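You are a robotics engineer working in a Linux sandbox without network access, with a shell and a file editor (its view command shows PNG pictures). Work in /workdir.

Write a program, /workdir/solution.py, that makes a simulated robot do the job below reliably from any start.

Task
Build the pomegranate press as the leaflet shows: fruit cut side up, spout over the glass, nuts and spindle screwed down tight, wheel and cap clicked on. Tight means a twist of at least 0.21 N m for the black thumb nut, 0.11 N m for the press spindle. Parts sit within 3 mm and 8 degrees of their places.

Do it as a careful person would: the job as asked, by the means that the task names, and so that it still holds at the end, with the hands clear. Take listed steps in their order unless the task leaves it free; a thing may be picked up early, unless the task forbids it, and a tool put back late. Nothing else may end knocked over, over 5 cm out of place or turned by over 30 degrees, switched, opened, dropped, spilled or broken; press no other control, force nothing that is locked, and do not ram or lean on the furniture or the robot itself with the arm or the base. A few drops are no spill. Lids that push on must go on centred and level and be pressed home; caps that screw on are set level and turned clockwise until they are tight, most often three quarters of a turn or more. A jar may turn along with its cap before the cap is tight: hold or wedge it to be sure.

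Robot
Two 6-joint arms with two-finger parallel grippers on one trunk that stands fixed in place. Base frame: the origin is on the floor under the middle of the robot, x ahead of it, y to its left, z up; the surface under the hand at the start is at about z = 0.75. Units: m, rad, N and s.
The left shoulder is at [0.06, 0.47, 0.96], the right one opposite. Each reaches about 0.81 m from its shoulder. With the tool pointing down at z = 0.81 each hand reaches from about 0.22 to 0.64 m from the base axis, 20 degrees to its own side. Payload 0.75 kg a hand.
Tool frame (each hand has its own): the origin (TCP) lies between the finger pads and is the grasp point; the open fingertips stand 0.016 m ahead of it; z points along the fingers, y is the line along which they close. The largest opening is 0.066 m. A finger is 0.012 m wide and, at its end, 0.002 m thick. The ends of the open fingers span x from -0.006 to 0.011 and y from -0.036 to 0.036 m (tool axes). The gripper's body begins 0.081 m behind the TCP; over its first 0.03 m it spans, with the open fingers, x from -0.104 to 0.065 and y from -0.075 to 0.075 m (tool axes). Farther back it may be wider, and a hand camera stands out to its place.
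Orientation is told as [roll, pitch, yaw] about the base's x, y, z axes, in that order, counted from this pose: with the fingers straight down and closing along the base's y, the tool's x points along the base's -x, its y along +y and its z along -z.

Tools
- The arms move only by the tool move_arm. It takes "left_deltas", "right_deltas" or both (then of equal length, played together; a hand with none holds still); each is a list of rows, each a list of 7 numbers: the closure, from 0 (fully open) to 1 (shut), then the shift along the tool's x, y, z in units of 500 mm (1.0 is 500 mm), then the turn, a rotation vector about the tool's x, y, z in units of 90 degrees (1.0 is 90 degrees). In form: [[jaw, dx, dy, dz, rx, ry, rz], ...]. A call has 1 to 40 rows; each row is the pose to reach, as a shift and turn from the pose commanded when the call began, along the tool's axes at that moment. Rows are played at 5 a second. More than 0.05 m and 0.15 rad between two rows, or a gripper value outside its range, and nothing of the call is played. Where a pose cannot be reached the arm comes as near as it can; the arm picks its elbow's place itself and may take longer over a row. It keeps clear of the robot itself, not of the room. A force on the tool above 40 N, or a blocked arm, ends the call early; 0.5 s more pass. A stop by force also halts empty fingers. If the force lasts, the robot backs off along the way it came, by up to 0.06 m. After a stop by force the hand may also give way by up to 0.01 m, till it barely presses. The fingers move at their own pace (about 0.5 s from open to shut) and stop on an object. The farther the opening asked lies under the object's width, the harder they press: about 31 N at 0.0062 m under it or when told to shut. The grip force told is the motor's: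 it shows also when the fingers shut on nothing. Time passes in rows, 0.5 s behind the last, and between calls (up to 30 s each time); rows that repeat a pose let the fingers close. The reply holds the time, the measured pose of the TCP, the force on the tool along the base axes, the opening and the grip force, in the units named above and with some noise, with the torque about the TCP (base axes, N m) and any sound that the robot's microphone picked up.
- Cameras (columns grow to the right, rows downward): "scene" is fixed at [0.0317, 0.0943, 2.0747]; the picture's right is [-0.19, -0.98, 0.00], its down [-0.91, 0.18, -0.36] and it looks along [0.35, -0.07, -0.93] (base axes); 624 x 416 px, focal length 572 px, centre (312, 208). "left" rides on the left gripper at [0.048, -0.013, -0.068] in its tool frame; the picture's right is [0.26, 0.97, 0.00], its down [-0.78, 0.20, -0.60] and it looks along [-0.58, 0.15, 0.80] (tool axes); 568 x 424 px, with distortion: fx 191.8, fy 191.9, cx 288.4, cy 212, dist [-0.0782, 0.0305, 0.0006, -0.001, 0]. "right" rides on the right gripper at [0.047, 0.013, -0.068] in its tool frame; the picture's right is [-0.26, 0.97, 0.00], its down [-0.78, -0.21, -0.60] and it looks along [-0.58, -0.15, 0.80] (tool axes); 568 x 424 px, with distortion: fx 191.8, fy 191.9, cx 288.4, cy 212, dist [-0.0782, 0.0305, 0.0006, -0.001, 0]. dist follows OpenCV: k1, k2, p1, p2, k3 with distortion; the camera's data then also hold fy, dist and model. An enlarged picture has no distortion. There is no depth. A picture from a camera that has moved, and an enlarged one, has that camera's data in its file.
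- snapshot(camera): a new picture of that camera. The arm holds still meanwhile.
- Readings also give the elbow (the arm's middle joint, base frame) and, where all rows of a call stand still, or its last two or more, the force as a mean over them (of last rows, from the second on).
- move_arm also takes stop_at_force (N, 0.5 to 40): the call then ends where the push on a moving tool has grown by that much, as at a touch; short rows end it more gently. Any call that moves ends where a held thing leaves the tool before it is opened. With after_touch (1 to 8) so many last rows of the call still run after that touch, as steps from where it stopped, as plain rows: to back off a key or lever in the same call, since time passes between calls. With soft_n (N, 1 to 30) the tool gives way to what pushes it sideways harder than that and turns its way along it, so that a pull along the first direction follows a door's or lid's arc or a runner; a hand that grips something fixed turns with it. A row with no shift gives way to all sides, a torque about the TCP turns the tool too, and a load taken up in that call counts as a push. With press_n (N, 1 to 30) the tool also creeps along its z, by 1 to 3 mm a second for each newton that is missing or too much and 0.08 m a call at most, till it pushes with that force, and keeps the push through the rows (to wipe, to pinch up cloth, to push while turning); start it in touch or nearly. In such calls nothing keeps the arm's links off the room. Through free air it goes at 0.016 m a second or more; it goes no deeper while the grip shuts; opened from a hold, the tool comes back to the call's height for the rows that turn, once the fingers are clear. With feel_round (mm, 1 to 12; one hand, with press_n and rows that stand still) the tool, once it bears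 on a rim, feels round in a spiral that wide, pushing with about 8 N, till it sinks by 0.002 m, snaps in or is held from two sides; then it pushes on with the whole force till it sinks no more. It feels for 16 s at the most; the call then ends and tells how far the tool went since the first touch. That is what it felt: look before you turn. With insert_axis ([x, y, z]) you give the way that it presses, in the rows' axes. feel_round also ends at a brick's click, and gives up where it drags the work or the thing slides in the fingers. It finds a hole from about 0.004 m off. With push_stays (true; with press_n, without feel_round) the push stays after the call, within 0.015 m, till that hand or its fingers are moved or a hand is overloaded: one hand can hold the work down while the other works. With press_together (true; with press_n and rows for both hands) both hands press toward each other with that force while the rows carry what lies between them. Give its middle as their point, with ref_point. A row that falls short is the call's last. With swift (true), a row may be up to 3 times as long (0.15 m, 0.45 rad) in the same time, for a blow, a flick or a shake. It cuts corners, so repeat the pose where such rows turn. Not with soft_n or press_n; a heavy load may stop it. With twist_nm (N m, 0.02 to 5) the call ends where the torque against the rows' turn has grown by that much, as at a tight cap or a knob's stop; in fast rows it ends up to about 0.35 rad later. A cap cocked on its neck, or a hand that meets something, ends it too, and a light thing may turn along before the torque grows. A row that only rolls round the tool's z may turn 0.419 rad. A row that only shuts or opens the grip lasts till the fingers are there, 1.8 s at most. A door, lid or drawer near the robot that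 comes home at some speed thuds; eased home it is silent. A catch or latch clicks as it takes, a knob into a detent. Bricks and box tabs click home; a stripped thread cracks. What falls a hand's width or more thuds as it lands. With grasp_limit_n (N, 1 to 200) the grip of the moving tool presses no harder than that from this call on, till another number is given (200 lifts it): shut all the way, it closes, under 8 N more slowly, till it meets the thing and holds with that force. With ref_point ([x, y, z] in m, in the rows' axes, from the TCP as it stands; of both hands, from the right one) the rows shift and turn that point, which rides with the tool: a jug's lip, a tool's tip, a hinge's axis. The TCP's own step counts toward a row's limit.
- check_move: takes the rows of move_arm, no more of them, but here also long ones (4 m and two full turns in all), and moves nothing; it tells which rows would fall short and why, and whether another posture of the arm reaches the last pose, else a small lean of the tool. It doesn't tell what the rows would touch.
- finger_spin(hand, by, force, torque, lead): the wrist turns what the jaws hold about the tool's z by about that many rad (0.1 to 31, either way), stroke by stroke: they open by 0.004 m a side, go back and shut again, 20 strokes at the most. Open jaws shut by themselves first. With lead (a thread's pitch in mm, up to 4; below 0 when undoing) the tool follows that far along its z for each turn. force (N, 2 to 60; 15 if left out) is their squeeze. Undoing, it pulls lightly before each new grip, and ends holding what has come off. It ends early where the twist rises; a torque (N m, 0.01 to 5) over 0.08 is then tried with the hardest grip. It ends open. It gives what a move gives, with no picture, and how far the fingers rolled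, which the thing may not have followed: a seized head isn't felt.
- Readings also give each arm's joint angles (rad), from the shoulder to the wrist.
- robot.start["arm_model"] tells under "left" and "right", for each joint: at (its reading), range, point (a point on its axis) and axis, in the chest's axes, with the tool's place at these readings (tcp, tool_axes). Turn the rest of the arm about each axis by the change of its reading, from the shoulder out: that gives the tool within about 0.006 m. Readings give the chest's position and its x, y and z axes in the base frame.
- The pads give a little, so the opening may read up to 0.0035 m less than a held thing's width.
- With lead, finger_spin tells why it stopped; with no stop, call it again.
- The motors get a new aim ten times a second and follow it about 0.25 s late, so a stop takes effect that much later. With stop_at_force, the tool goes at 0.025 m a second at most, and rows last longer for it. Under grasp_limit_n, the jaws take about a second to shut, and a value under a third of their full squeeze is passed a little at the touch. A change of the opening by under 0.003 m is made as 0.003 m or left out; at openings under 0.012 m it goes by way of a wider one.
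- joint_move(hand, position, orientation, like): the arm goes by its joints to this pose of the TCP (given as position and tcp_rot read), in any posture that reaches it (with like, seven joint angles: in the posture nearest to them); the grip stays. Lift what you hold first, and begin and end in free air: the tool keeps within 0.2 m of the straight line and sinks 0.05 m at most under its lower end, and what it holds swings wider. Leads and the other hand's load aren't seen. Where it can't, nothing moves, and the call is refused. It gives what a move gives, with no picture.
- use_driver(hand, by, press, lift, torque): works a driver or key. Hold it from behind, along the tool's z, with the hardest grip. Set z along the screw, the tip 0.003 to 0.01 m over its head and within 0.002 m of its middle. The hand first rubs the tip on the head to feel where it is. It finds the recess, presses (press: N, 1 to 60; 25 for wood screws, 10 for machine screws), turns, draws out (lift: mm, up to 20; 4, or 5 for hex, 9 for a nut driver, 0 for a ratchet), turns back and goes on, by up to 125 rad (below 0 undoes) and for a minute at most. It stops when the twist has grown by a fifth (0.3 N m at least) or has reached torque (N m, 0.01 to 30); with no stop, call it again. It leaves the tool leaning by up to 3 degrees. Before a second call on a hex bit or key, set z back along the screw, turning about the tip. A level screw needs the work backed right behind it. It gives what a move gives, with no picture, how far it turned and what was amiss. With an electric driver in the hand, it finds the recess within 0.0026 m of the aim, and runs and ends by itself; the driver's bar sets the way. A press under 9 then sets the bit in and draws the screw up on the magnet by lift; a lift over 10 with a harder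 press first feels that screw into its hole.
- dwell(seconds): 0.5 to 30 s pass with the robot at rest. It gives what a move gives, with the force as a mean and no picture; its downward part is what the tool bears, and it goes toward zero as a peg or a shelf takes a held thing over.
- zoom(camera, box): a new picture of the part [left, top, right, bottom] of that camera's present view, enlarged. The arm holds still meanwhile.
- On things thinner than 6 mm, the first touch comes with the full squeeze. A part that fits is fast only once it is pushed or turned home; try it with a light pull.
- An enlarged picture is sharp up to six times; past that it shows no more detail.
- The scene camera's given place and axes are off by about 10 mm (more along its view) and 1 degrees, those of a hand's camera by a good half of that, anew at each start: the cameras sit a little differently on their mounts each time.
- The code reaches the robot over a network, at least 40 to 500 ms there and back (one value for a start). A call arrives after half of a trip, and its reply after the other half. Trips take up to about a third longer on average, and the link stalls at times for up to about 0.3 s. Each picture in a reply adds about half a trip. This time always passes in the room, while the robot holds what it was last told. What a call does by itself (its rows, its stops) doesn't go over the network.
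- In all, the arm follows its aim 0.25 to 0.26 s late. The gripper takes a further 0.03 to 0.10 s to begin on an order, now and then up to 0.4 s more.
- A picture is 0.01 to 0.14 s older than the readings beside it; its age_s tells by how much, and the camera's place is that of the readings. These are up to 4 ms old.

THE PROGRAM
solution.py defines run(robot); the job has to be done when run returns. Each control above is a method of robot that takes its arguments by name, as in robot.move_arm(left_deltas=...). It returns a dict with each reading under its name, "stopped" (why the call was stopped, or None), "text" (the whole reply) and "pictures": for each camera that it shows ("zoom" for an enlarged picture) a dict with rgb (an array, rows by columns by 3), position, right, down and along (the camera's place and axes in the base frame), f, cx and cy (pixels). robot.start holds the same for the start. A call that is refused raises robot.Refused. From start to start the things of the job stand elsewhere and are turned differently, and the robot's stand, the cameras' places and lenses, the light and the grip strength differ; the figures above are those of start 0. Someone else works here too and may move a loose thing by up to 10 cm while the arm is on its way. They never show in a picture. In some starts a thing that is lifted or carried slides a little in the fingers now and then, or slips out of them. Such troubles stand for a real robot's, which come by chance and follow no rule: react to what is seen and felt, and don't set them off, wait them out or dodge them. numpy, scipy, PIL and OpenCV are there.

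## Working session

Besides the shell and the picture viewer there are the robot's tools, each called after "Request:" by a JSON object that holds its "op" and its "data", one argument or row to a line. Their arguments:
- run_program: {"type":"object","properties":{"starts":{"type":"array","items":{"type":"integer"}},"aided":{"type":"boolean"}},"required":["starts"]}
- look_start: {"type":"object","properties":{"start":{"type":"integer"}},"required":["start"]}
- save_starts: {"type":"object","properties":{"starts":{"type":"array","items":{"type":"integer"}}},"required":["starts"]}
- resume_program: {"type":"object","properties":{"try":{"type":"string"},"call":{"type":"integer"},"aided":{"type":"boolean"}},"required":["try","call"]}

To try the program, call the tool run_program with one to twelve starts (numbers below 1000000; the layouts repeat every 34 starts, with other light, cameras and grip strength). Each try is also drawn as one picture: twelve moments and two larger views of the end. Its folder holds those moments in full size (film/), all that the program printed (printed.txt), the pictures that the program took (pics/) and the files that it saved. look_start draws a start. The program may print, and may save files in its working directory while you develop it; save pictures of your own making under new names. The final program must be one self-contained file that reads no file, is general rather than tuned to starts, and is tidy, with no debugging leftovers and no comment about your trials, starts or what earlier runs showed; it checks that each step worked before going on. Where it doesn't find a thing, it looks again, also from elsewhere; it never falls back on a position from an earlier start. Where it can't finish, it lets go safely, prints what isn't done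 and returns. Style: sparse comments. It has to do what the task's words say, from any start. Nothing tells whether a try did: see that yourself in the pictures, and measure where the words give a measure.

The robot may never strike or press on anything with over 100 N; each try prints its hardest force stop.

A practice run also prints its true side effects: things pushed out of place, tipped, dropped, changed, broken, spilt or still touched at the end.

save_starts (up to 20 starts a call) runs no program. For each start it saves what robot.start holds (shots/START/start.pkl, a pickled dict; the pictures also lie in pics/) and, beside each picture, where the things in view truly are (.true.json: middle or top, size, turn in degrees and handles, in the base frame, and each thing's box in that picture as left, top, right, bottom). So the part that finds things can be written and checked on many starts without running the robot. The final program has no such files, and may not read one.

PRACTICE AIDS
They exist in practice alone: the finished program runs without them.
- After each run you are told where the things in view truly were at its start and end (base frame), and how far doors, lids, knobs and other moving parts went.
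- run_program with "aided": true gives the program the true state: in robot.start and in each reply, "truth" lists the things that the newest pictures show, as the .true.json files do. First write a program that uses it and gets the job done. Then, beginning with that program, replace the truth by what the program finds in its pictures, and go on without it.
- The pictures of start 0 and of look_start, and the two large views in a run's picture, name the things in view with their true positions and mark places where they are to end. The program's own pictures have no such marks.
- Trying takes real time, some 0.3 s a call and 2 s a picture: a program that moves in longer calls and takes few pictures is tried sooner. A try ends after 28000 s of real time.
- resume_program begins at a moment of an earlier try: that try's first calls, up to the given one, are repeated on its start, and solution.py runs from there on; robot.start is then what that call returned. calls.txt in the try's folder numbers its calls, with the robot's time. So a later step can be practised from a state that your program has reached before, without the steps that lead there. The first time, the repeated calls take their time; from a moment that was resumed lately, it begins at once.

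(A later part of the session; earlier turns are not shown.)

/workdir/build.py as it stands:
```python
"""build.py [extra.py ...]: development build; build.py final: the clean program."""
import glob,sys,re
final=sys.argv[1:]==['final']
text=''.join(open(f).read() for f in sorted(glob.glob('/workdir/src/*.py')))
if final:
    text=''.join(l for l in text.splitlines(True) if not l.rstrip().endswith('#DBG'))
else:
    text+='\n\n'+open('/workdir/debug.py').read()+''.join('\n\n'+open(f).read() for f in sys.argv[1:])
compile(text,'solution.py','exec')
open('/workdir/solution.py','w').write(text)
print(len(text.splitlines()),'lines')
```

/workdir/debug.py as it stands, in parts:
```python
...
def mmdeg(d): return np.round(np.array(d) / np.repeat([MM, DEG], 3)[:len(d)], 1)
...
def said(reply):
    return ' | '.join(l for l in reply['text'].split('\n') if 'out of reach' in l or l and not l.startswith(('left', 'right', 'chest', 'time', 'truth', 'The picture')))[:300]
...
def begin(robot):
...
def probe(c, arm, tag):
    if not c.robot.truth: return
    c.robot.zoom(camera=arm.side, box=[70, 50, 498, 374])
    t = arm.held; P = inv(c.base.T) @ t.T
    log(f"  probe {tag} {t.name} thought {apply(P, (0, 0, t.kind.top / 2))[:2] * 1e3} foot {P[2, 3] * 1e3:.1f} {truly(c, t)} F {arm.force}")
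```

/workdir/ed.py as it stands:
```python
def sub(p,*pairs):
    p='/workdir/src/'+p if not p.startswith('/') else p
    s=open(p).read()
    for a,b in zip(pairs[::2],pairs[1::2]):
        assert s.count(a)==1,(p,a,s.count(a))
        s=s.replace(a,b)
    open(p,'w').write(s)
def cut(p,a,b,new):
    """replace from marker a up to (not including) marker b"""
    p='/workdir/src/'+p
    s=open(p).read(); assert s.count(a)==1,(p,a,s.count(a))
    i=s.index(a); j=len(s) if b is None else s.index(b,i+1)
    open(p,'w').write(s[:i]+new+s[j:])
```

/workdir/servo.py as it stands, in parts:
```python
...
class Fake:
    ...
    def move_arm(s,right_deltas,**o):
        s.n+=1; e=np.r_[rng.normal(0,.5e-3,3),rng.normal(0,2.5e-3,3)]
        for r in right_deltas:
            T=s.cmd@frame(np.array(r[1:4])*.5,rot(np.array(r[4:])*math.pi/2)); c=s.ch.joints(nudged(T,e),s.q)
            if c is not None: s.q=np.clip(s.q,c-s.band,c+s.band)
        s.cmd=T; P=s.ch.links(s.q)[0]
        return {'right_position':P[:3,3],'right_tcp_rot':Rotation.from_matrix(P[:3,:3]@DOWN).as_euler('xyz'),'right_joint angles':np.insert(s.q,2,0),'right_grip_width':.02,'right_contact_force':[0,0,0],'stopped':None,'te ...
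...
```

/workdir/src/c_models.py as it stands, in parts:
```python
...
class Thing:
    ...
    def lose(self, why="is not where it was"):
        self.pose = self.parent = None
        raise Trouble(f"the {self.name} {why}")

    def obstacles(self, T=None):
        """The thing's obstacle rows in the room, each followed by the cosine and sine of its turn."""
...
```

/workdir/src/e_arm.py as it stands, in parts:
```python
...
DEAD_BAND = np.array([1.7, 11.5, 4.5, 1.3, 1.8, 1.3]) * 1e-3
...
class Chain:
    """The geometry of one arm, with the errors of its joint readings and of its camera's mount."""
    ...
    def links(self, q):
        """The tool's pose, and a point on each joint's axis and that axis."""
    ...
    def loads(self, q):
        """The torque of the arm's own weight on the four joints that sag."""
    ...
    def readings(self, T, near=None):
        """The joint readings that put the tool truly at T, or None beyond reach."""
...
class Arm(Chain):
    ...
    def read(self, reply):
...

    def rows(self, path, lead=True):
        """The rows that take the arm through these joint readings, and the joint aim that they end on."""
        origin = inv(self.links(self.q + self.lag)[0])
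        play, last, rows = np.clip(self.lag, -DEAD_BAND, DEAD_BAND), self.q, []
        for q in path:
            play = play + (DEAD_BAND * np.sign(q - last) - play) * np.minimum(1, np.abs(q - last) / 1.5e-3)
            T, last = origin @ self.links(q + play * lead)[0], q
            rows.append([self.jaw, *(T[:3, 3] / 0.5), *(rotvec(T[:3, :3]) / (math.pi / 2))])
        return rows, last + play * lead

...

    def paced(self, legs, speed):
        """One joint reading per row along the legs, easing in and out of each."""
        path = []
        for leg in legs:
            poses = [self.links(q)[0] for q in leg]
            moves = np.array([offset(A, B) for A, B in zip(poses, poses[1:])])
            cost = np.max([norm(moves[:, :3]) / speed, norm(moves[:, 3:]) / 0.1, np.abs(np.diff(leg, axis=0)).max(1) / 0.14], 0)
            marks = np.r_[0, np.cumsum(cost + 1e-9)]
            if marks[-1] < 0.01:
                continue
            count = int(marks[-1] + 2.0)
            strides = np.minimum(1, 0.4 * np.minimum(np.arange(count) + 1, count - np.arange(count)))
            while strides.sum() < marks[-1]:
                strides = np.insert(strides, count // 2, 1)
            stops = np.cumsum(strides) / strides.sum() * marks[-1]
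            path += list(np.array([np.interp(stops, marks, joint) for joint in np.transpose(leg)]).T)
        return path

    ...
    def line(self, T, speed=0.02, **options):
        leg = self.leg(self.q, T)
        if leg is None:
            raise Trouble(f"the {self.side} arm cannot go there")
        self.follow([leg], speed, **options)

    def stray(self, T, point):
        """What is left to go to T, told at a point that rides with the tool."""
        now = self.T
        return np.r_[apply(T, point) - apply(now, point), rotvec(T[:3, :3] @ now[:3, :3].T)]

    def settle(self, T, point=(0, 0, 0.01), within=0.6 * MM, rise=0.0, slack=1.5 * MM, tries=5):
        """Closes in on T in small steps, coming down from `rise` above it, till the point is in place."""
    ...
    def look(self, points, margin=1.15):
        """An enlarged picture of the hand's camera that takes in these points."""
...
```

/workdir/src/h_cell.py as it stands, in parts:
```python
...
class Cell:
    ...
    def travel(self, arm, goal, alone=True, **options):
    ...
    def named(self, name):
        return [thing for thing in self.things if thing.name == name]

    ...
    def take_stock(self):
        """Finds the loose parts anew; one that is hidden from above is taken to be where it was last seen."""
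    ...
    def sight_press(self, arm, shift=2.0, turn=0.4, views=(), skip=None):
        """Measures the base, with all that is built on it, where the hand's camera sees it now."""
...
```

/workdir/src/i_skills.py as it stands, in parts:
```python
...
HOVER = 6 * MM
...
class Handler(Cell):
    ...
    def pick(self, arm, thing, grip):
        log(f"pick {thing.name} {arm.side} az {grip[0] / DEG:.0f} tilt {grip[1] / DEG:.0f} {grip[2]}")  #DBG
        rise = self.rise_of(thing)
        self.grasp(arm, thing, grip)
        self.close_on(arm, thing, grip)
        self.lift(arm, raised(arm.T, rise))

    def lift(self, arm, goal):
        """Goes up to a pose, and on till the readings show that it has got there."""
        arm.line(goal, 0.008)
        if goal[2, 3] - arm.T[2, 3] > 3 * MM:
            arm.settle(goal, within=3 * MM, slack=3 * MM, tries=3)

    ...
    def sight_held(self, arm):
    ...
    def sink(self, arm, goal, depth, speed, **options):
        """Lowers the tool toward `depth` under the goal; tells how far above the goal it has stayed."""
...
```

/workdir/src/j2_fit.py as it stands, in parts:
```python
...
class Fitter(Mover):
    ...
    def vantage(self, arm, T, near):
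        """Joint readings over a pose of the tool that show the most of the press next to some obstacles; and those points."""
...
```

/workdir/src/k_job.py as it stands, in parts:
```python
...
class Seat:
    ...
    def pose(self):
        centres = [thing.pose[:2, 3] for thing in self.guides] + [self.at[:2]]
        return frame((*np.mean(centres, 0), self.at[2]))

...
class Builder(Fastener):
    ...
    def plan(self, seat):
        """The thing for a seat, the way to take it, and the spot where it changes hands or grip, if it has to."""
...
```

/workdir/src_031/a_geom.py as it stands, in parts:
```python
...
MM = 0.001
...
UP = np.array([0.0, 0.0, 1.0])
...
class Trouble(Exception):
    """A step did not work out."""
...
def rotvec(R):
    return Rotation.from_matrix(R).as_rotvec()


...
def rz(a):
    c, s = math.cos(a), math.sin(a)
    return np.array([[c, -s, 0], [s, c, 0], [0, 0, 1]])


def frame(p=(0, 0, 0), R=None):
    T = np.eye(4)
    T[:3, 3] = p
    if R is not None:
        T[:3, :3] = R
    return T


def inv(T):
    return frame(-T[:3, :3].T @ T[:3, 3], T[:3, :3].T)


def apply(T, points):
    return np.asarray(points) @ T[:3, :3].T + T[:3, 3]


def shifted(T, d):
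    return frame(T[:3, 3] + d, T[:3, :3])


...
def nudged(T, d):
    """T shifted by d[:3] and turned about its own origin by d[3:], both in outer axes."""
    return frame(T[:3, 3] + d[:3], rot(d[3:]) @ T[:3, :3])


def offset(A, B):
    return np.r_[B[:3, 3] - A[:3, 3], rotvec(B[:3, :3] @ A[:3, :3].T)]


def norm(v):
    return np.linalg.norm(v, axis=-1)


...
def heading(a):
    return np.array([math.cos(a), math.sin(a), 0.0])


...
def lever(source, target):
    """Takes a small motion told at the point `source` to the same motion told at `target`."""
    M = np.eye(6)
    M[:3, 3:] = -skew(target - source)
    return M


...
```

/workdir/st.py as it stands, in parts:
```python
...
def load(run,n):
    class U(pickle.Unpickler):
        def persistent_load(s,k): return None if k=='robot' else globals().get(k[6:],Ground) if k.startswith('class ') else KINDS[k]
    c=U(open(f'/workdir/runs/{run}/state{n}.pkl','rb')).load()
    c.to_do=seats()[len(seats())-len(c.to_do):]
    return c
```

Request:
{"op": "run_program", "data": {
  "starts": [0,3,7]
}}

```text
start 0: the program ran to its end; ended at 353 s after 240 calls; force stops 0; side effects: none; picture: runs/038_start0/film.png
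truly, at the start (base frame, m): red press base middle [0.505, 0.005, 0.846], turned -95.0 degrees; small juice glass middle [0.382, 0.265, 0.771], turned 33.0 degrees; small steel strainer middle [0.345, -0.037, 0.761], turned 24.0 degrees; steel juice pan middle [0.503, 0.194, 0.76], turned -165.0 degrees; white drain disc middle [0.73, 0.274, 0.754], turned 107.0 degrees; pomegranate half middle [0.371, 0.162, 0.763], turned 133.0 degrees; perforated press basket middle [0.358, 0.353, 0.775], turned -76.0 degrees; black press plate middle [0.496, 0.364, 0.765], turned 66.0 degrees; red crossbar middle [0.399, -0.231, 0.763], turned -78.0 degrees; press column middle [0.527, -0.154, 0.83], turned -89.0 degrees; brass washer middle [0.474, -0.17, 0.77], turned -89.0 degrees; press column middle [0.528, -0.209, 0.83], turned -89.0 degrees; brass washer middle [0.475, -0.23, 0.77], turned -89.0 degrees; black thumb nut middle [0.609, -0.141, 0.758], turned -152.0 degrees; black thumb nut middle [0.312, -0.152, 0.758], turned 76.0 degrees; press spindle middle [0.618, -0.278, 0.762], turned 153.0 degrees
truly, at the end (base frame, m): red press base middle [0.505, 0.005, 0.846], turned -95.0 degrees; small juice glass middle [0.382, 0.265, 0.771], turned 33.0 degrees; small steel strainer middle [0.345, -0.037, 0.761], turned 24.0 degrees; steel juice pan middle [0.503, 0.194, 0.76], turned -165.0 degrees; white drain disc middle [0.73, 0.274, 0.754], turned 107.0 degrees; pomegranate half middle [0.371, 0.162, 0.763], turned 133.0 degrees; perforated press basket middle [0.358, 0.353, 0.775], turned -76.0 degrees; black press plate middle [0.496, 0.364, 0.765], turned 66.0 degrees; red crossbar middle [0.399, -0.231, 0.763], turned -78.0 degrees; press column middle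 [0.527, -0.154, 0.83], turned -89.0 degrees; brass washer middle [0.474, -0.17, 0.77], turned -89.0 degrees; press column middle [0.528, -0.209, 0.83], turned -89.0 degrees; brass washer middle [0.475, -0.23, 0.77], turned -89.0 degrees; black thumb nut middle [0.609, -0.141, 0.758], turned -152.0 degrees; black thumb nut middle [0.312, -0.152, 0.758], turned 76.0 degrees; press spindle middle [0.618, -0.278, 0.762], turned 153.0 degrees

start 3: the program ran to its end; ended at 376 s after 238 calls; force stops 0; side effects: none; picture: runs/038_start3/film.png
truly, at the start (base frame, m): red press base middle [0.502, 0.0, 0.846], turned -90.0 degrees; small juice glass middle [0.312, 0.089, 0.771], turned 97.0 degrees; small steel strainer middle [0.635, -0.08, 0.761], turned 31.0 degrees; steel juice pan middle [0.555, 0.176, 0.76], turned -110.0 degrees; white drain disc middle [0.42, 0.324, 0.754], turned -21.0 degrees; pomegranate half middle [0.398, 0.192, 0.763], turned -39.0 degrees; perforated press basket middle [0.646, 0.354, 0.775], turned -69.0 degrees; black press plate middle [0.538, 0.314, 0.765], turned 165.0 degrees; red crossbar middle [0.41, -0.235, 0.763], turned -90.0 degrees; press column middle [0.517, -0.179, 0.83], turned -88.0 degrees; brass washer middle [0.465, -0.196, 0.77], turned -88.0 degrees; press column middle [0.519, -0.234, 0.83], turned -88.0 degrees; brass washer middle [0.467, -0.256, 0.77], turned -88.0 degrees; black thumb nut middle [0.627, -0.216, 0.758], turned 79.0 degrees; black thumb nut middle [0.324, -0.175, 0.758], turned 170.0 degrees; press spindle middle [0.364, -0.102, 0.762], turned -28.0 degrees
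truly, at the end (base frame, m): red press base middle [0.502, 0.0, 0.846], turned -90.0 degrees; small juice glass middle [0.312, 0.089, 0.771], turned 97.0 degrees; small steel strainer middle [0.635, -0.08, 0.761], turned 31.0 degrees; steel juice pan middle [0.555, 0.176, 0.76], turned -110.0 degrees; white drain disc middle [0.42, 0.324, 0.754], turned -21.0 degrees; pomegranate half middle [0.398, 0.192, 0.763], turned -39.0 degrees; perforated press basket middle [0.646, 0.354, 0.775], turned -69.0 degrees; black press plate middle [0.538, 0.314, 0.765], turned 165.0 degrees; red crossbar middle [0.41, -0.235, 0.763], turned -90.0 degrees; press column middle [0.517, -0.179, 0.83], turned -88.0 degrees; brass washer middle [0.465, -0.196, 0.77], turned -88.0 degrees; press column middle [0.519, -0.234, 0.83], turned -88.0 degrees; brass washer middle [0.467, -0.256, 0.77], turned -88.0 degrees; black thumb nut middle [0.627, -0.216, 0.758], turned 79.0 degrees; black thumb nut middle [0.324, -0.175, 0.758], turned 170.0 degrees; press spindle middle [0.364, -0.102, 0.762], turned -28.0 degrees

start 7: the program ran to its end; ended at 448 s after 236 calls; force stops 0; side effects: none; picture: runs/038_start7/film.png
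truly, at the start (base frame, m): red press base middle [0.52, -0.002, 0.846], turned -100.0 degrees; small juice glass middle [0.301, 0.086, 0.771], turned -47.0 degrees; small steel strainer middle [0.323, 0.193, 0.761], turned 118.0 degrees; steel juice pan middle [0.567, 0.191, 0.76], turned -84.0 degrees; white drain disc middle [0.475, 0.332, 0.754], turned 150.0 degrees; pomegranate half middle [0.431, 0.174, 0.763], turned 177.0 degrees; perforated press basket middle [0.631, 0.346, 0.775], turned -38.0 degrees; black press plate middle [0.33, 0.294, 0.765], turned -58.0 degrees; red crossbar middle [0.437, -0.22, 0.763], turned -74.0 degrees; press column middle [0.593, -0.172, 0.83], turned -75.0 degrees; brass washer middle [0.545, -0.2, 0.77], turned -75.0 degrees; press column middle [0.607, -0.225, 0.83], turned -75.0 degrees; brass washer middle [0.561, -0.258, 0.77], turned -75.0 degrees; black thumb nut middle [0.33, -0.038, 0.758], turned 44.0 degrees; black thumb nut middle [0.322, -0.218, 0.758], turned -102.0 degrees; press spindle middle [0.683, -0.321, 0.766], turned -14.0 degrees
truly, at the end (base frame, m): red press base middle [0.52, -0.002, 0.846], turned -100.0 degrees; small juice glass middle [0.301, 0.086, 0.771], turned -47.0 degrees; small steel strainer middle [0.323, 0.193, 0.761], turned 118.0 degrees; steel juice pan middle [0.567, 0.191, 0.76], turned -84.0 degrees; white drain disc middle [0.475, 0.332, 0.754], turned 150.0 degrees; pomegranate half middle [0.431, 0.174, 0.763], turned 177.0 degrees; perforated press basket middle [0.631, 0.346, 0.775], turned -38.0 degrees; black press plate middle [0.33, 0.294, 0.765], turned -58.0 degrees; red crossbar middle [0.437, -0.22, 0.763], turned -74.0 degrees; press column middle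 [0.593, -0.172, 0.83], turned -75.0 degrees; brass washer middle [0.545, -0.2, 0.77], turned -75.0 degrees; press column middle [0.607, -0.225, 0.83], turned -75.0 degrees; brass washer middle [0.561, -0.258, 0.77], turned -75.0 degrees; black thumb nut middle [0.33, -0.038, 0.758], turned 44.0 degrees; black thumb nut middle [0.322, -0.218, 0.758], turned -102.0 degrees; press spindle middle [0.683, -0.321, 0.766], turned -14.0 degrees
ValueError('setting an array element with a sequence. The requested array has an inhomogeneous shape after 1 dimensions. The detected shape was (3,) + inhomogeneous part.')
```

```bash
cd /workdir && cat st.py && cat > fr.py <<'E'
exec(open('/workdir/st.py').read())
def log(*a): pass
np.set_printoptions(precision=2, suppress=True, linewidth=200)
start=pickle.load(open('/workdir/shots/0/start.pkl','rb'))
D={}
for s in (0,3,7):
    rec=pickle.load(open(f'/workdir/runs/038_start{s}/rec.pkl','rb'))
    for side in ('left','right'):
        ch=Chain(side,start); R=[r for r in rec if r['side']==side]
        for r in R:
            T,p,a=ch.links(r['q']); J=np.r_[np.cross(a,T[:3,3]-p).T,a.T]
            r['tau']=-J.T@r['w']; r['load']=ch.loads(r['q']); r['J']=J
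        for a,b in zip(R,R[1:]): b['tau0']=a['tau']
        D[s,side]=R[1:]
if __name__=='__main__':
  print(D[0,'left'][5]['text'][:900])
  for k,R in D.items():
    dl=np.array([r['aim']-r['q']-r['lag0'] for r in R if r['tag']!='go']); dt=np.array([r['tau']-r['tau0'] for r in R if r['tag']!='go'])
    K=(dt*dt).sum(0)/(dl*dt).sum(0)
    print(k,'K',K,'resid mrad',(dl-dt/K).std(0)*1e3)
    for sg in (1,-1):
        out=[]
        for j in range(6):
            t=[r['tau'][j] for r in R if r['tag']=='line' and sg*(r['q']-r['q0'])[j]>0.004]
            out.append(f'{np.mean(t):.2f}±{np.std(t):.2f}')
        print('   ',sg,out)
E
export OMP_NUM_THREADS=1 OPENBLAS_NUM_THREADS=1; python fr.py
```

```text
"""Loads a checkpoint offline."""
import glob,os,sys
exec(''.join(open(f).read() for f in sorted(glob.glob('/workdir/src/*.py')))+'\n'+open('/workdir/debug.py').read())
def log(*a): print(*a)
def keep(*a): pass
def load(run,n):
    class U(pickle.Unpickler):
        def persistent_load(s,k): return None if k=='robot' else globals().get(k[6:],Ground) if k.startswith('class ') else KINDS[k]
    c=U(open(f'/workdir/runs/{run}/state{n}.pkl','rb')).load()
    c.to_do=seats()[len(seats())-len(c.to_do):]
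    return c
time_s: 22.9
left_position: [0.3455, 0.2174, 0.9669]
left_tcp_rot: [0.0, 0.571, -0.703]
left_contact_force: [-6.9, 6.0, -2.0]
left_torque: [-0.18, -0.12, 0.06]
left_grip_width: 0.0661
left_grasp_force: 0.1
left_joint angles: [0.719, 0.497, 0.0, 1.276, 0.009, 1.939, 0.016]
left_elbow: [0.207, 0.341, 1.195]
right_position: [0.1489, -0.6171, 1.0752]
right_tcp_rot: [0.019, 0.005, -0.899]
right_contact_force: [2.4, -2.8, 2.2]
right_torque: [-0.13, -0.15, -0.03]
right_grip_width: 0.0661
right_grasp_force: 0.1
right_joint angles: [-1.047, -0.614, 0.0, 2.066, 0.017, 1.698, -0.148]
right_elbow: [-0.0021, -0.3621, 1.239]
left joints allow a turn about the tool's z of: [2.967, -2.967]
chest position: [0.0001, -0.0001, 0.9599]
chest axes: [[1.0, 0.0, 0.0], [0.0, 1.0, 0.0], [0.0, 0.0, 1.0]]
(0, 'left') K [ 699.65 -183.1   282.09  475.25 -662.34   19.44] resid mrad [ 3.6  16.33  5.34  3.58  5.36  4.63]
    1 ['0.17±0.46', '-0.29±0.49', '2.13±0.43', '0.03±0.14', '-0.40±1.23', '0.00±0.02']
    -1 ['0.02±0.35', '-0.14±0.57', '-2.06±0.40', '-0.04±0.12', '0.80±1.19', '-0.01±0.03']
(0, 'right') K [ 466.61 -515.58  328.28  207.99 -542.78   59.73] resid mrad [ 3.92 17.74  5.73  4.01  5.6   4.04]
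    1 ['0.12±0.26', '-0.22±0.70', '2.14±0.75', '0.09±0.14', '-0.55±1.53', '0.01±0.02']
    -1 ['0.06±0.32', '-0.20±0.61', '-2.02±0.72', '-0.03±0.09', '1.30±1.12', '0.00±0.02']
(3, 'left') K [-8695.62  -349.63   299.15  -704.56 -1088.74  -141.97] resid mrad [ 3.83 16.85  4.89  4.17  4.87  5.07]
    1 ['0.03±0.43', '-0.49±0.81', '2.04±0.71', '-0.07±0.19', '-0.55±1.39', '-0.00±0.03']
    -1 ['-0.05±0.22', '-0.26±0.71', '-2.19±0.70', '-0.04±0.19', '0.60±1.42', '-0.00±0.03']
(3, 'right') K [ 257.01  175.13  252.14 1251.56 -829.05  247.36] resid mrad [ 4.42 14.64  4.61  4.41  5.89  5.39]
    1 ['0.04±0.31', '-0.35±0.61', '2.05±0.34', '0.10±0.23', '-0.39±1.06', '0.01±0.03']
    -1 ['-0.15±0.34', '-0.27±0.48', '-1.98±0.56', '-0.03±0.18', '0.52±1.10', '0.00±0.03']
(7, 'left') K [  -1177.71     549.83     372.86    -464.09 -335705.41      31.35] resid mrad [ 5.53 17.48  7.88  3.71  6.79  4.96]
    1 ['0.06±0.32', '-0.36±0.48', '2.09±0.61', '0.01±0.13', '0.27±1.42', '0.00±0.02']
    -1 ['-0.10±0.31', '-0.28±0.58', '-2.02±0.55', '-0.16±0.05', '0.65±1.40', '-0.01±0.02']
(7, 'right') K [ 890.95  681.72  302.16  284.32 -922.16  430.26] resid mrad [ 4.44 15.97  5.88  3.88  5.14  5.39]
    1 ['0.34±0.55', '-0.30±0.74', '2.01±0.89', '-0.01±0.18', '-0.64±1.43', '-0.01±0.03']
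    -1 ['-0.27±0.44', '-0.19±0.71', '-2.22±0.64', '-0.08±0.14', '0.80±1.23', '-0.00±0.03']
```

```bash
cd /workdir && cat > fr2.py <<'E'
__name__='x'
exec(open('/workdir/fr.py').read())
rows=[]
for k,R in D.items():
    groups=[];g=None
    for r in R:
        if r['tag']=='go': g=[r]; groups.append(g)
        elif g: g.append(r)
    groups=[g for g in groups if len(g)>8]
    out=[]
    for g in groups:
        A=np.cumsum([r['aim']-r['q0']-r['lag0'] for r in g],0); Q=np.array([r['q'] for r in g]); dq=np.array([r['q']-r['q0'] for r in g])
        lag=(A-Q)*1e3; line=np.array([r['tag']=='line' for r in g]); small=np.array([r['tag']=='small' for r in g])
        b=[]
        for j in range(6):
            m=(np.abs(dq[:,j])>0.0015)&(line|small); s=np.sign(dq[m,j])
            if len(set(s))<2: b.append((np.nan,np.nan)); continue
            X=np.c_[np.ones(m.sum()),s]; co=np.linalg.lstsq(X,lag[m,j],rcond=None)[0]
            b.append((co[1],(lag[m,j]-X@co).std()))
        b=np.array(b); out.append(np.r_[b[:,0],b[:,1],g[0]['load'][:2]])
        if k==(0,'left') and len(out)<3: print(np.c_[dq[:,1]*1e3,lag[:,1]-lag[0,1],dq[:,2]*1e3,lag[:,2]-lag[0,2]].T.round(1))
    out=np.array(out); print(k,'band',np.nanmean(out[:,:6],0),'sd',np.nanstd(out[:,:6],0),'res',np.nanmean(out[:,6:12],0))
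    print('    sh',out[:,1].round(1),'load',out[:,12].round(1))
E
export OMP_NUM_THREADS=1 OPENBLAS_NUM_THREADS=1; python fr2.py
```

```text
[[ -0.   -1.2  -1.1  -2.4   5.9   9.4   1.  -45.7   0.5   0.3  11.6   1.7  -0.9]
 [  0.   -3.5  -2.   -0.8  23.   20.5  22.2  -4.   21.    9.6  23.6   3.3  17.4]
 [  0.1  33.9  -5.   -1.3 -69.5 -13.6  -7.8 126.3  -0.3  -0.4 -47.1   7.2   8.6]
 [  0.    2.7 -13.7   5.2 -12.4  -7.8  -9.8   5.4 -11.8   5.2 -13.5  -4.8  -5.2]]
[[ 16.2  -2.3  -7.3   7.5  51.2   8.   -4.3 -71.8   9.9  -0.8   3.    5.7   9.9]
 [  0.  -24.4 -25.7  -1.1  -4.3  -1.6 -25.6 -24.3  -1.  -29.8   2.3   4.2   2.3]
 [268.6  51.4  18.3  -4.9 -77.4 -15.7   9.1  46.6  -8.6   1.7 -29.9  -9.  -16.3]
 [  0.   -2.4  -2.1 -15.6 -10.5 -13.7  -2.4  -3.1 -15.6   7.8 -20.7 -23.3 -19.7]]
(0, 'left') band [ 1.74 11.18  7.32  0.54  3.43  1.81] sd [0.43 1.37 1.35 1.49 1.37 1.25] res [1.56 2.21 3.22 2.58 2.9  3.04]
    sh [10.  12.6 12.9 10.8 11.7 10.4 12.3  8.6] load [7.7 7.3 7.4 6.4 7.4 5.7 7.1 3.9]
(0, 'right') band [ 1.66 14.12  6.36  2.24  3.5   1.28] sd [1.95 1.58 1.03 3.32 1.12 1.47] res [2.07 3.5  3.77 3.33 3.84 2.96]
    sh [14.8 13.  14.1 14.8 15.1 13.9 10.8 16.5] load [8.8 7.2 7.4 8.2 8.1 8.3 4.9 8.5]
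(3, 'left') band [ 2.13 11.65  7.48 -0.08  1.95  1.69] sd [0.86 1.84 1.01 1.14 0.94 1.4 ] res [1.7  2.56 3.31 2.71 2.85 3.4 ]
    sh [11.5 12.7 15.2 10.5 13.2  9.1 11.1  9.9] load [6.5 7.5 8.7 8.3 7.4 4.4 6.4 4. ]
(3, 'right') band [ 2.71 10.64  6.92  1.42  2.78  1.79] sd [0.94 1.59 1.81 1.39 1.4  1.27] res [2.   1.9  2.6  2.87 3.05 3.  ]
    sh [ 8.4  9.2 12.9 12.1 12.5  9.1 10.7 10.2] load [3.8 4.7 7.  7.  6.6 6.3 6.2 5.2]
(7, 'left') band [ 1.78 11.2   5.17 -1.75  2.17  1.64] sd [2.62 1.27 2.61 2.94 1.16 1.38] res [3.05 4.77 4.77 3.09 3.97 3.67]
    sh [11.9 11.  12.8 12.   9.8 11.6 11.9  8.6] load [5.2 9.4 7.  6.2 6.7 6.1 6.1 8.9]
(7, 'right') band [ 3.06 11.65  6.17  1.09  1.65  2.  ] sd [0.47 1.03 1.17 2.01 1.42 1.14] res [1.46 4.55 5.06 1.94 3.16 2.94]
    sh [13.6 11.8  9.9 11.7 11.5 11.8 12.2 10.7] load [7.6 8.5 6.1 6.7 8.2 7.6 6.3 6.7]
```

```bash
cd /workdir && cat > fr3.py <<'E'
__name__='x'
exec(open('/workdir/fr.py').read())
from scipy.optimize import minimize
def evaluate(p,mode,gain,keys=D,show=False,learn=0.0):
    E={'first':[], 'line':[], 'small':[]}
    for k in keys:
        lag=np.zeros(6); prev='go'; scale=np.ones(6)
        for r in D[k]:
            band=np.array([p[0],p[1]+p[6]*abs(r['load'][0]),p[2]+p[7]*abs(r['load'][1]),p[3],p[4],p[5]])*1e-3*scale
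            aim=r['q0']+lag+(r['aim']-r['q0']-r['lag0']); dq=r['q']-r['q0']
            if r['tag']!='go':
                pred=np.clip(r['q0'],aim-band,aim+band); e=r['J']@(r['q']-pred)*1e3
                E['first' if prev=='go' else r['tag']].append(e[:3])
            lag=aim-r['q']; big=np.abs(dq).max()>0.05
            want=np.clip(lag,-band,band)
            if mode=='sign': 
                m=np.abs(dq)>(0.004 if big else 0.0008)
                want=np.where(m,band*np.sign(dq),want)
                if learn and r['tag']!='go': scale=scale*(1+learn*np.clip(np.where(m,(lag-want)/want,0),-.5,.5))
            if mode=='signbig' and big: want=np.where(np.abs(dq)>0.004,band*np.sign(dq),want)
            lag=lag+(1 if (r['tag']=='go' or big and mode=='clip') else gain)*(want-lag); prev=r['tag']
    if show: print(mode,gain,learn,{k:np.sqrt((np.array(v)**2).mean(0)) for k,v in E.items()}, 'max z', np.abs(np.vstack(list(E.values()))[:,2]).max().round(1))
    a=np.vstack(list(E.values())); return np.log(1+(a**2*(1,1,.3)).sum(1)).mean()
keys=[k for k in D]
p0=[1.7,11.5,4.5,1.3,1.8,1.3,0,0]
evaluate(p0,'clip',.5,show=True); evaluate(p0,'sign',.5,show=True)
p1=[2,5,5,1.3,2.5,1.5,1,.5]
for g in (.2,.35,.5,.7,1): evaluate(p1,'sign',g,show=True)
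r=minimize(lambda p:evaluate(p,'sign',.35),p1,method='Powell',options=dict(maxfev=500,xtol=.05,ftol=1e-3)); print(r.x)
for l in (0,.05,.15): evaluate(r.x,'sign',.35,show=True,learn=l)
evaluate(r.x,'clip',.5,show=True)
E
export OMP_NUM_THREADS=1 OPENBLAS_NUM_THREADS=1; time python fr3.py
```

```text
clip 0.5 0.0 {'first': array([1.22, 1.18, 2.6 ]), 'line': array([1.07, 1.15, 1.75]), 'small': array([0.94, 0.92, 1.39])} max z 7.7
sign 0.5 0.0 {'first': array([1.12, 1.12, 2.3 ]), 'line': array([0.95, 0.97, 1.94]), 'small': array([0.8 , 0.85, 1.58])} max z 10.7
sign 0.2 0.0 {'first': array([0.94, 0.93, 2.17]), 'line': array([0.72, 0.75, 1.16]), 'small': array([0.72, 0.75, 1.45])} max z 12.2
sign 0.35 0.0 {'first': array([0.94, 0.93, 2.17]), 'line': array([0.74, 0.75, 1.34]), 'small': array([0.69, 0.73, 1.43])} max z 12.2
sign 0.5 0.0 {'first': array([0.94, 0.93, 2.17]), 'line': array([0.78, 0.8 , 1.61]), 'small': array([0.69, 0.73, 1.49])} max z 12.2
sign 0.7 0.0 {'first': array([0.94, 0.93, 2.17]), 'line': array([0.85, 0.87, 1.9 ]), 'small': array([0.73, 0.75, 1.61])} max z 12.9
sign 1 0.0 {'first': array([0.94, 0.93, 2.17]), 'line': array([0.99, 1.  , 2.47]), 'small': array([0.84, 0.82, 1.94])} max z 17.1
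[2.82 5.18 5.38 1.99 2.72 1.5  1.05 0.48]
sign 0.35 0 {'first': array([0.94, 0.86, 2.19]), 'line': array([0.67, 0.67, 1.35]), 'small': array([0.64, 0.71, 1.42])} max z 12.8
sign 0.35 0.05 {'first': array([0.9 , 0.89, 2.24]), 'line': array([0.69, 0.67, 1.35]), 'small': array([0.63, 0.71, 1.43])} max z 13.1
sign 0.35 0.15 {'first': array([0.89, 0.95, 2.38]), 'line': array([0.74, 0.7 , 1.51]), 'small': array([0.66, 0.73, 1.49])} max z 13.5
clip 0.5 0.0 {'first': array([1.01, 0.93, 2.16]), 'line': array([0.81, 0.82, 1.24]), 'small': array([0.78, 0.76, 1.21])} max z 8.3
real	0m2.889s
user	0m2.839s
sys	0m0.032s
```

```bash
cd /workdir && for s in 0 3 7; do awk '/^pick/{if(n)printf "%s:%s ",n,o; n=$2; o=""} /vantage/{f=1} /^settle/{x=$0} /  sink/{if(f){gsub(/[\[\]]/," "); o=o sprintf("(%.1f,%.1f|%.1f)",$2,$3,$4); f=0}} END{printf "%s:%s\n",n,o}' runs/036_start$s/log.txt | tr ' ' '\n' | grep -v basket | grep '(' | tr '\n' ' '; echo; done
```

```text
glass:(1.5,0.3|1.7) glass:(0.7,-3.1|4.5)(-0.3,-0.3|1.0) strainer:(-0.3,0.4|5.3)(0.4,0.6|2.5) pan:(0.9,-1.6|4.2)(1.3,-0.5|-0.1) disc:(-0.1,-0.4|0.4) plate:(1.6,-0.1|6.2)(-0.3,0.1|-2.3) column:(0.2,-0.3|-0.3) column:(0.7,-0.8|7.4)(0.5,0.1|1.6) crossbar:(0.2,1.6|3.9)(0.1,-0.2|-0.1) washer:(-0.3,-0.4|-0.1) washer:(0.5,0.4|2.4) nut:(-0.0,0.9|6.6)(-0.6,-0.1|-0.6) nut:(-0.2,-0.1|1.7) spindle:(0.1,0.1|4.1)(-0.3,0.1|3.5) wheel:(0.2,-0.4|-1.2)(0.8,0.3|0.9) 
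glass:(0.1,0.0|0.5) strainer:(-0.4,-0.2|1.2) pan:(1.1,-0.3|-0.5) disc:(0.5,-0.5|0.1) plate:(1.2,-0.4|1.0) column:(1.0,-0.5|5.8)(0.2,-0.1|7.6)(-0.8,1.5|-1.4) column:(-1.2,-0.2|2.9) crossbar:(0.5,-0.4|6.6)(1.6,0.6|6.3)(-1.5,0.6|-4.0) washer:(-0.0,0.4|6.9) 
glass:(1.6,-0.7|1.1) strainer:(0.2,-0.1|2.9) pan:(0.8,-0.6|-0.6) disc:(0.2,-0.2|0.8) plate:(0.6,-0.4|1.9) column:(0.3,-0.4|-1.3) column:(0.2,-0.9|7.9)(-0.9,0.3|-0.8) crossbar:(0.5,0.7|-3.4) washer:(0.4,1.2|5.7)(-0.2,0.8|2.4) washer:(-0.6,-0.5|4.1)(0.9,3.1|169.5) 
```

```bash
cd /workdir && grep -n "DEAD_BAND\|relax\|lead=False\|\.took(\|\.rows(\|lead)" src/*.py | cut -c1-170; cat src/j1_drag.py | sed -n '60,146p'
```

```text
src/e_arm.py:9:DEAD_BAND = np.array([1.7, 11.5, 4.5, 1.3, 1.8, 1.3]) * 1e-3
src/e_arm.py:215:        play, last, rows = np.clip(self.lag, -DEAD_BAND, DEAD_BAND), self.q, []
src/e_arm.py:217:            play = play + (DEAD_BAND * np.sign(q - last) - play) * np.minimum(1, np.abs(q - last) / 1.5e-3)
src/e_arm.py:218:            T, last = origin @ self.links(q + play * lead)[0], q
src/e_arm.py:228:            self.relax(1.0 if np.abs(self.q - before).max() > 0.05 else 0.5)
src/e_arm.py:237:    def relax(self, share=1.0):
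src/e_arm.py:239:        self.lag += share * (np.clip(self.lag, -DEAD_BAND, DEAD_BAND) - self.lag)
src/e_arm.py:245:            rows, aim = self.rows(path[:count], lead)
src/e_arm.py:247:            self.took(self.robot.move_arm(**{self.side + "_deltas": rows}, **options), aim, free)
src/e_arm.py:327:        ahead = self.joints(self.links(aim)[0] @ frame((0, 0, angle / math.tau * lead)), aim)
src/e_arm.py:329:        self.took(self.robot.move_arm(**{self.side + "_deltas": rows}, **options), aim, False)
src/i_skills.py:134:        arm.relax()
src/i_skills.py:211:                arm.relax()
src/j1_drag.py:114:            arm.relax()
src/j1_drag.py:128:            orders = {arm: arm.rows(path) for arm, path in zip(self.arms, paths)}
src/j1_drag.py:131:                arm.took(reply, aim, False)
src/j2_fit.py:78:            arm.took(self.robot.move_arm(**{arm.side + "_deltas": rows}, press_n=force, insert_axis=down, **options))
src/j3_screw.py:50:        for _ in range(int(2 * thread.travel / thread.lead) + 8):
src/j3_screw.py:56:            thing.pose[2, 3] = max(bottom, thing.pose[2, 3] - turn / math.tau * thread.lead)

    def rod_grips(self, arm, goal):
        """Poses of the tool on the rod of its side, in the base's frame, with the jaws closing along the pull."""
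        x = max((-ROD_X * MM, ROD_X * MM), key=lambda x: -arm.sign * apply(self.base.T, (x, 0, 0))[1])
        poses, others, options = [between(self.base.T, goal, s) for s in (0, 0.33, 0.67, 1)], self.obstacles(self.base), []
        pull = unit(apply(goal, (x, 0, 0)) - apply(self.base.T, (x, 0, 0))) @ poses[1][:3, :3]
        for height, tilt, azimuth in itertools.product((0.1, 0.125, 0.15, 0.165), TILTS, np.arange(24) * math.tau / 24):
            G, price, q = hand_pose((x, 0, height), azimuth, tilt, ROD_GRIP), 0, None
            askew = 1 - (G[:3, 1] @ pull) ** 2
            stations = [(T, G) for T in poses] + [(T, backed_off(G)) for T in (poses[0], goal)]
            for T, pose in stations if askew < 0.6 else ():
                q = arm.readings(T @ pose, q)
                gap = 0 if q is None else clearance(arm, q, np.vstack([others, self.base.obstacles(T)]), 0.036)
                if gap < 6 * MM:
                    break
                price = max(price, strain(q) + 4 * math.exp(-gap / 0.008))
                if T is goal and pose is not G:
                    options.append((price + 25 * height + 0.3 * abs(tilt) + 8 * askew, G))
        return sorted(options, key=lambda option: option[0])[:40]

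    def plan_drag(self, stand):
        """A pose on the way to the stand, as far as may be, and the grips by which the base gets there."""
        def apart(A, B):
            a, b = (apply(G, HAND_BALLS[:, :3]) for G in (A, B))
            return (norm(a[:, None] - b) - HAND_BALLS[:, 3:] - HAND_BALLS[:, 3]).min() > 0.012

        for share in (1, 0.6, 0.3):
            goal = between(self.base.T, stand, share)
            pairs = itertools.product(*[self.rod_grips(arm, goal) for arm in self.arms])
            pairs = [(p + r, A, B) for (p, A), (r, B) in pairs if apart(A, B)]
            if pairs:
                return goal, dict(zip(self.arms, min(pairs, key=lambda pair: pair[0])[1:]))
        raise Trouble("the hands cannot reach the rods of the base")

    def drag(self, stand):
        goal, grips = self.plan_drag(stand)
        log("drag", [(round(G[2, 3], 2), round(tilt_of(G @ frame(R=DOWN)) / DEG), round(abs(G[1, 1]), 2)) for G in grips.values()])  #DBG
        for arm, G in grips.items():
            self.travel(arm, self.lookout(arm, self.base.T @ backed_off(G), 0), alone=arm is self.arms[0])
            self.sight_press(arm, 5, 2)
            arm.set_jaw(0.036)
            arm.line(self.base.T @ backed_off(G))
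            arm.line(self.base.T @ G)
            arm.settle(self.base.T @ G, within=1 * MM, slack=2 * MM, tries=3)
        for arm in self.arms:
            arm.set_jaw(0, 200)
        holds, aim = [inv(self.base.T) @ arm.T for arm in self.arms], self.base.T
        for _ in range(2):
            start, aim = aim, nudged(aim, offset(self.base.T, goal))
            if not all(3 * MM < arm.opening < 11 * MM for arm in self.arms) or not self.haul(holds, start, aim):
                break
            log(f"  hauled {mmdeg(offset(goal, self.base.T))}")  #DBG
        for arm in self.arms:
            arm.set_jaw(0.036)
            arm.relax()
        for arm, G in grips.items():
            arm.line(arm.T @ inv(G) @ backed_off(G))
            arm.set_jaw(FULL_OPENING)
        self.park(self.arms[1])
        self.sight_press(self.arms[0], 8, 5)

    def haul(self, holds, start, end):
        """Moves both hands with the base and reckons its pose from theirs; tells whether they got through."""
        count = int(max(norm(offset(start, end)[:3]) / 0.005, norm(offset(start, end)[3:]) / 0.02)) + 1
        for steps in np.array_split(np.r_[np.arange(1, count + 1), count] / count, count // 38 + 1):
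            paths = [[arm.readings(between(start, end, s) @ hold, arm.q) for s in steps] for arm, hold in zip(self.arms, holds)]
            if any(q is None for path in paths for q in path):
                return False
            orders = {arm: arm.rows(path) for arm, path in zip(self.arms, paths)}
            reply = self.robot.move_arm(**{arm.side + "_deltas": rows for arm, (rows, _) in orders.items()})
            for arm, (_, aim) in orders.items():
                arm.took(reply, aim, False)
            a, c, b, d = (apply(T, ROD_GRIP) for T in holds + [arm.T for arm in self.arms])
            turn = math.atan2((d - b)[1], (d - b)[0]) - math.atan2((c - a)[1], (c - a)[0])
            self.base.T = level(frame((b + d) / 2, rz(turn)) @ frame(-(a + c) / 2))
            if reply["stopped"]:
                return False
        return True

    def bring_base_nearer(self):
        goal = self.choose_stand()
        blocking = self.in_the_way(goal)
        log(f"stand {goal[:2, 3] * 1e3} way {[t.name for t in blocking]}")  #DBG
        if blocking:
            self.put_aside(blocking[0], self.sweep(goal))
        else:
            self.drag(goal)
```

```bash
cd /workdir && python - <<'E'
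from ed import *
sub('e_arm.py','''DEAD_BAND = np.array([1.7, 11.5, 4.5, 1.3, 1.8, 1.3]) * 1e-3
''','''DEAD_BAND = np.array([2.5, 5.2, 5.4, 1.8, 2.6, 1.5]) * 1e-3
''')
cut('e_arm.py','    def rows(self, path, lead=True):','    def paced(','''    def band(self, q):
        """How far each joint trails its aim for its friction, which grows with its load."""
        return DEAD_BAND + np.r_[0, np.abs(self.loads(q)[:2]) * (1.05e-3, 0.5e-3), 0, 0, 0]

    def rows(self, path):
        """The rows that take the arm through these joint readings, and the joint aim that they end on."""
        origin = inv(self.links(self.q + self.lag)[0])
        lead, last, rows = self.lag, self.q, []
        for q in path:
            band = self.band(q)
            lead = np.clip(lead, -band, band)
            lead = lead + (band * np.sign(q - last) - lead) * np.minimum(1, np.abs(q - last) / 1.5e-3)
            T, last = origin @ self.links(q + lead)[0], q
            rows.append([self.jaw, *(T[:3, 3] / 0.5), *(rotvec(T[:3, :3]) / (math.pi / 2))])
        return rows, last + lead

    def took(self, reply, aim=None, free=False):
        self.read(reply)
        short = f"{self.side} hand out of reach" in reply["text"]
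        self.lag = np.zeros(6) if aim is None or short or reply["stopped"] else aim - self.q
        if self.held and (self.opening < 0.5 * self.gripped or "left the tool" in str(reply["stopped"])):
            thing, self.held = self.held, None
            thing.lose("has left the fingers")
        if aim is not None and not reply["stopped"] and (short or free):
            miss = offset(self.links(self.q)[0], self.links(aim)[0])
            if norm(miss[:3]) > 0.035 or norm(miss[3:]) > 0.15:
                raise Trouble(f"the {self.side} arm has fallen short of its way")

    def relax(self, share=1.0, dragged=0):
        """A free joint trails its aim by its dead band if it was just dragged along, and never by more."""
        band = self.band(self.q)
        self.lag += share * (np.where(dragged, dragged * band, np.clip(self.lag, -band, band)) - self.lag)

    def play(self, path, free=True, **options):
        while path:
            turn = np.cumsum(norm(np.diff([self.q] + path, axis=0)))
            count = max(1, min(40, int((turn < 2.2).sum())))
            part, path, before = path[:count], path[count:], self.q
            rows, aim = self.rows(part)
            self.took(self.robot.move_arm(**{self.side + "_deltas": rows}, **options), aim, free)
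            if self.reply["stopped"]:
                if free and "stop_at_force" not in options:
                    raise Trouble(f"the {self.side} arm was stopped: {self.reply['stopped']}")
                return
            if free:
                went, least = (self.q - part[-6], 5e-3) if count > 5 else (self.q - before, 0.8e-3)
                way = np.sign(aim - part[-1])
                self.relax(min(0.25 + 1.5 * turn[count - 1], 1), way * (way * went > least))

''')
sub('j1_drag.py','arm.took(reply, aim, False)','arm.took(reply, aim)')
sub('e_arm.py','''**options), aim, False)
        return self.sign''','''**options), aim)
        return self.sign''')
E
cat > m_enter.py <<'E'
def grope(c, arm, seat, tool, n=10):
    point, rim = arm.held.pose[:3, 3], tool(seat.rise)
    for k in range(n):
        gap = arm.stray(shifted(rim, 0.25 * MM * math.sqrt(k) * heading(2.4 * k)), point)
        log(f"   grope {k} {mmdeg(-arm.stray(rim, point))}")
        if gap[2] > 3.2 * MM: return True
        gap[2] = min(max(gap[2], -1 * MM), 0) - 2.5 * MM; gap[3:] *= 0.6
        now = arm.T
        q = arm.readings(nudged(now, lever(apply(now, point), now[:3, 3]) @ gap), arm.q)
        arm.play([q, q], free=False)
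    return False
def run(robot):
    c = begin(robot); seat = c.to_do[0]
    try:
        seat.guides = [c.named(name)[0] for name in seat.over]
        c.take_stock()
        thing, way, spot = c.plan(seat); arm = way.arm
        c.pick(arm, thing, way.grip); thing.seat = seat
        def tool(height): return shifted(c.base.T @ seat.start() @ frame(R=rz(way.turn)), UP * height) @ inv(thing.pose)
        for k in range(8):
            q, focus = c.vantage(arm, tool(seat.rise + HOVER), thing.obstacles(tool(seat.rise) @ thing.pose))
            c.travel(arm, q, gap=0.003 if k else 0.01)
            c.sight_press(arm, views=[c.sight_held(arm), arm.look(focus, 1.3)])
            aside = 1.6 * MM * heading(k * 1.6)
            arm.line(shifted(tool(seat.rise + 0.015), aside), 0.012)
            log(f"  at15 {mmdeg(-arm.stray(shifted(tool(seat.rise + 0.015), aside), thing.pose[:3, 3]))}")
            arm.line(shifted(tool(seat.rise + HOVER), aside), 0.012)
            log(f"  at6 {mmdeg(-arm.stray(shifted(tool(seat.rise + HOVER), aside), thing.pose[:3, 3]))}")
            arm.settle(shifted(tool(seat.rise + 1.5 * MM), aside), thing.pose[:3, 3], rise=HOVER)
            c.sink(arm, shifted(tool(seat.rise), aside), 2 * MM, 0.003)
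            probe(c, arm, "touch")
            if k < 4:
                log("GROPE", grope(c, arm, seat, tool))
            else:
                down = [float(v) for v in -UP @ arm.T[:3, :3]]
                arm.took(c.robot.move_arm(**{arm.side + "_deltas": [[arm.jaw, 0, 0, 0, 0, 0, 0]] * 5}, press_n=3, insert_axis=down, feel_round=3))
                log("FEEL", mmdeg(-arm.stray(tool(seat.rise), thing.pose[:3, 3])), said(arm.reply))
            probe(c, arm, "after")
            c.lift(arm, tool(seat.rise + 2 * HOVER))
    except Exception as e:
        log('ENDED', [f.name for f in traceback.extract_tb(e.__traceback__)], repr(e), traceback.extract_tb(e.__traceback__)[-1].lineno)
E
python build.py m_enter.py; printf "036_start0 859\n036_start0 967\n036_start0 1020\n036_start0 1107\n036_start0 1339\n036_start0 1464\n" > resume.txt
```

```text
2516 lines
```

Request:
{"op": "resume_program", "data": {
  "try": "036_start0",
  "call": 1020,
  "aided": true
}}

```text
start 0: the program ran to its end; ended at 1500 s after 159 calls; force stops 0; side effects: fp washer2 is still touched; picture: runs/039_start0/film.png
truly, at the start (base frame, m): red press base middle [0.505, 0.005, 0.846], turned -95.0 degrees; small juice glass middle [0.382, 0.265, 0.771], turned 33.0 degrees; small steel strainer middle [0.345, -0.037, 0.761], turned 24.0 degrees; steel juice pan middle [0.503, 0.194, 0.76], turned -165.0 degrees; white drain disc middle [0.73, 0.274, 0.754], turned 107.0 degrees; pomegranate half middle [0.371, 0.162, 0.763], turned 133.0 degrees; perforated press basket middle [0.358, 0.353, 0.775], turned -76.0 degrees; black press plate middle [0.496, 0.364, 0.765], turned 66.0 degrees; red crossbar middle [0.399, -0.231, 0.763], turned -78.0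 degrees; press column middle [0.527, -0.154, 0.83], turned -89.0 degrees; brass washer middle [0.474, -0.17, 0.77], turned -89.0 degrees; press column middle [0.528, -0.209, 0.83], turned -89.0 degrees; brass washer middle [0.475, -0.23, 0.77], turned -89.0 degrees; black thumb nut middle [0.609, -0.141, 0.758], turned -152.0 degrees; black thumb nut middle [0.312, -0.152, 0.758], turned 76.0 degrees; press spindle middle [0.618, -0.278, 0.762], turned 153.0 degrees
truly, at the end (base frame, m): red press base middle [0.344, -0.023, 0.846], turned -91.0 degrees; small juice glass middle [0.289, -0.023, 0.787], turned 75.0 degrees; small steel strainer middle [0.29, -0.023, 0.806], turned -40.0 degrees; steel juice pan middle [0.356, -0.024, 0.832], turned -91.0 degrees; white drain disc middle [0.373, -0.025, 0.83], turned 45.0 degrees; pomegranate half middle [0.372, -0.026, 0.848], turned 141.0 degrees; perforated press basket middle [0.372, -0.026, 0.851], turned -96.0 degrees; black press plate middle [0.373, -0.027, 0.877], turned 65.0 degrees; red crossbar middle [0.373, -0.023, 0.919], turned 89.0 degrees; press column middle [0.372, -0.095, 0.836], turned -90.0 degrees; brass washer middle [0.473, -0.171, 0.77], turned -88.0 degrees; press column middle [0.374, 0.049, 0.836], turned -150.0 degrees; brass washer middle [0.374, 0.049, 0.953], turned -113.0 degrees; black thumb nut middle [0.609, -0.141, 0.758], turned -152.0 degrees; black thumb nut middle [0.312, -0.152, 0.758], turned 76.0 degrees; press spindle middle [0.618, -0.278, 0.762], turned 153.0 degrees
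```

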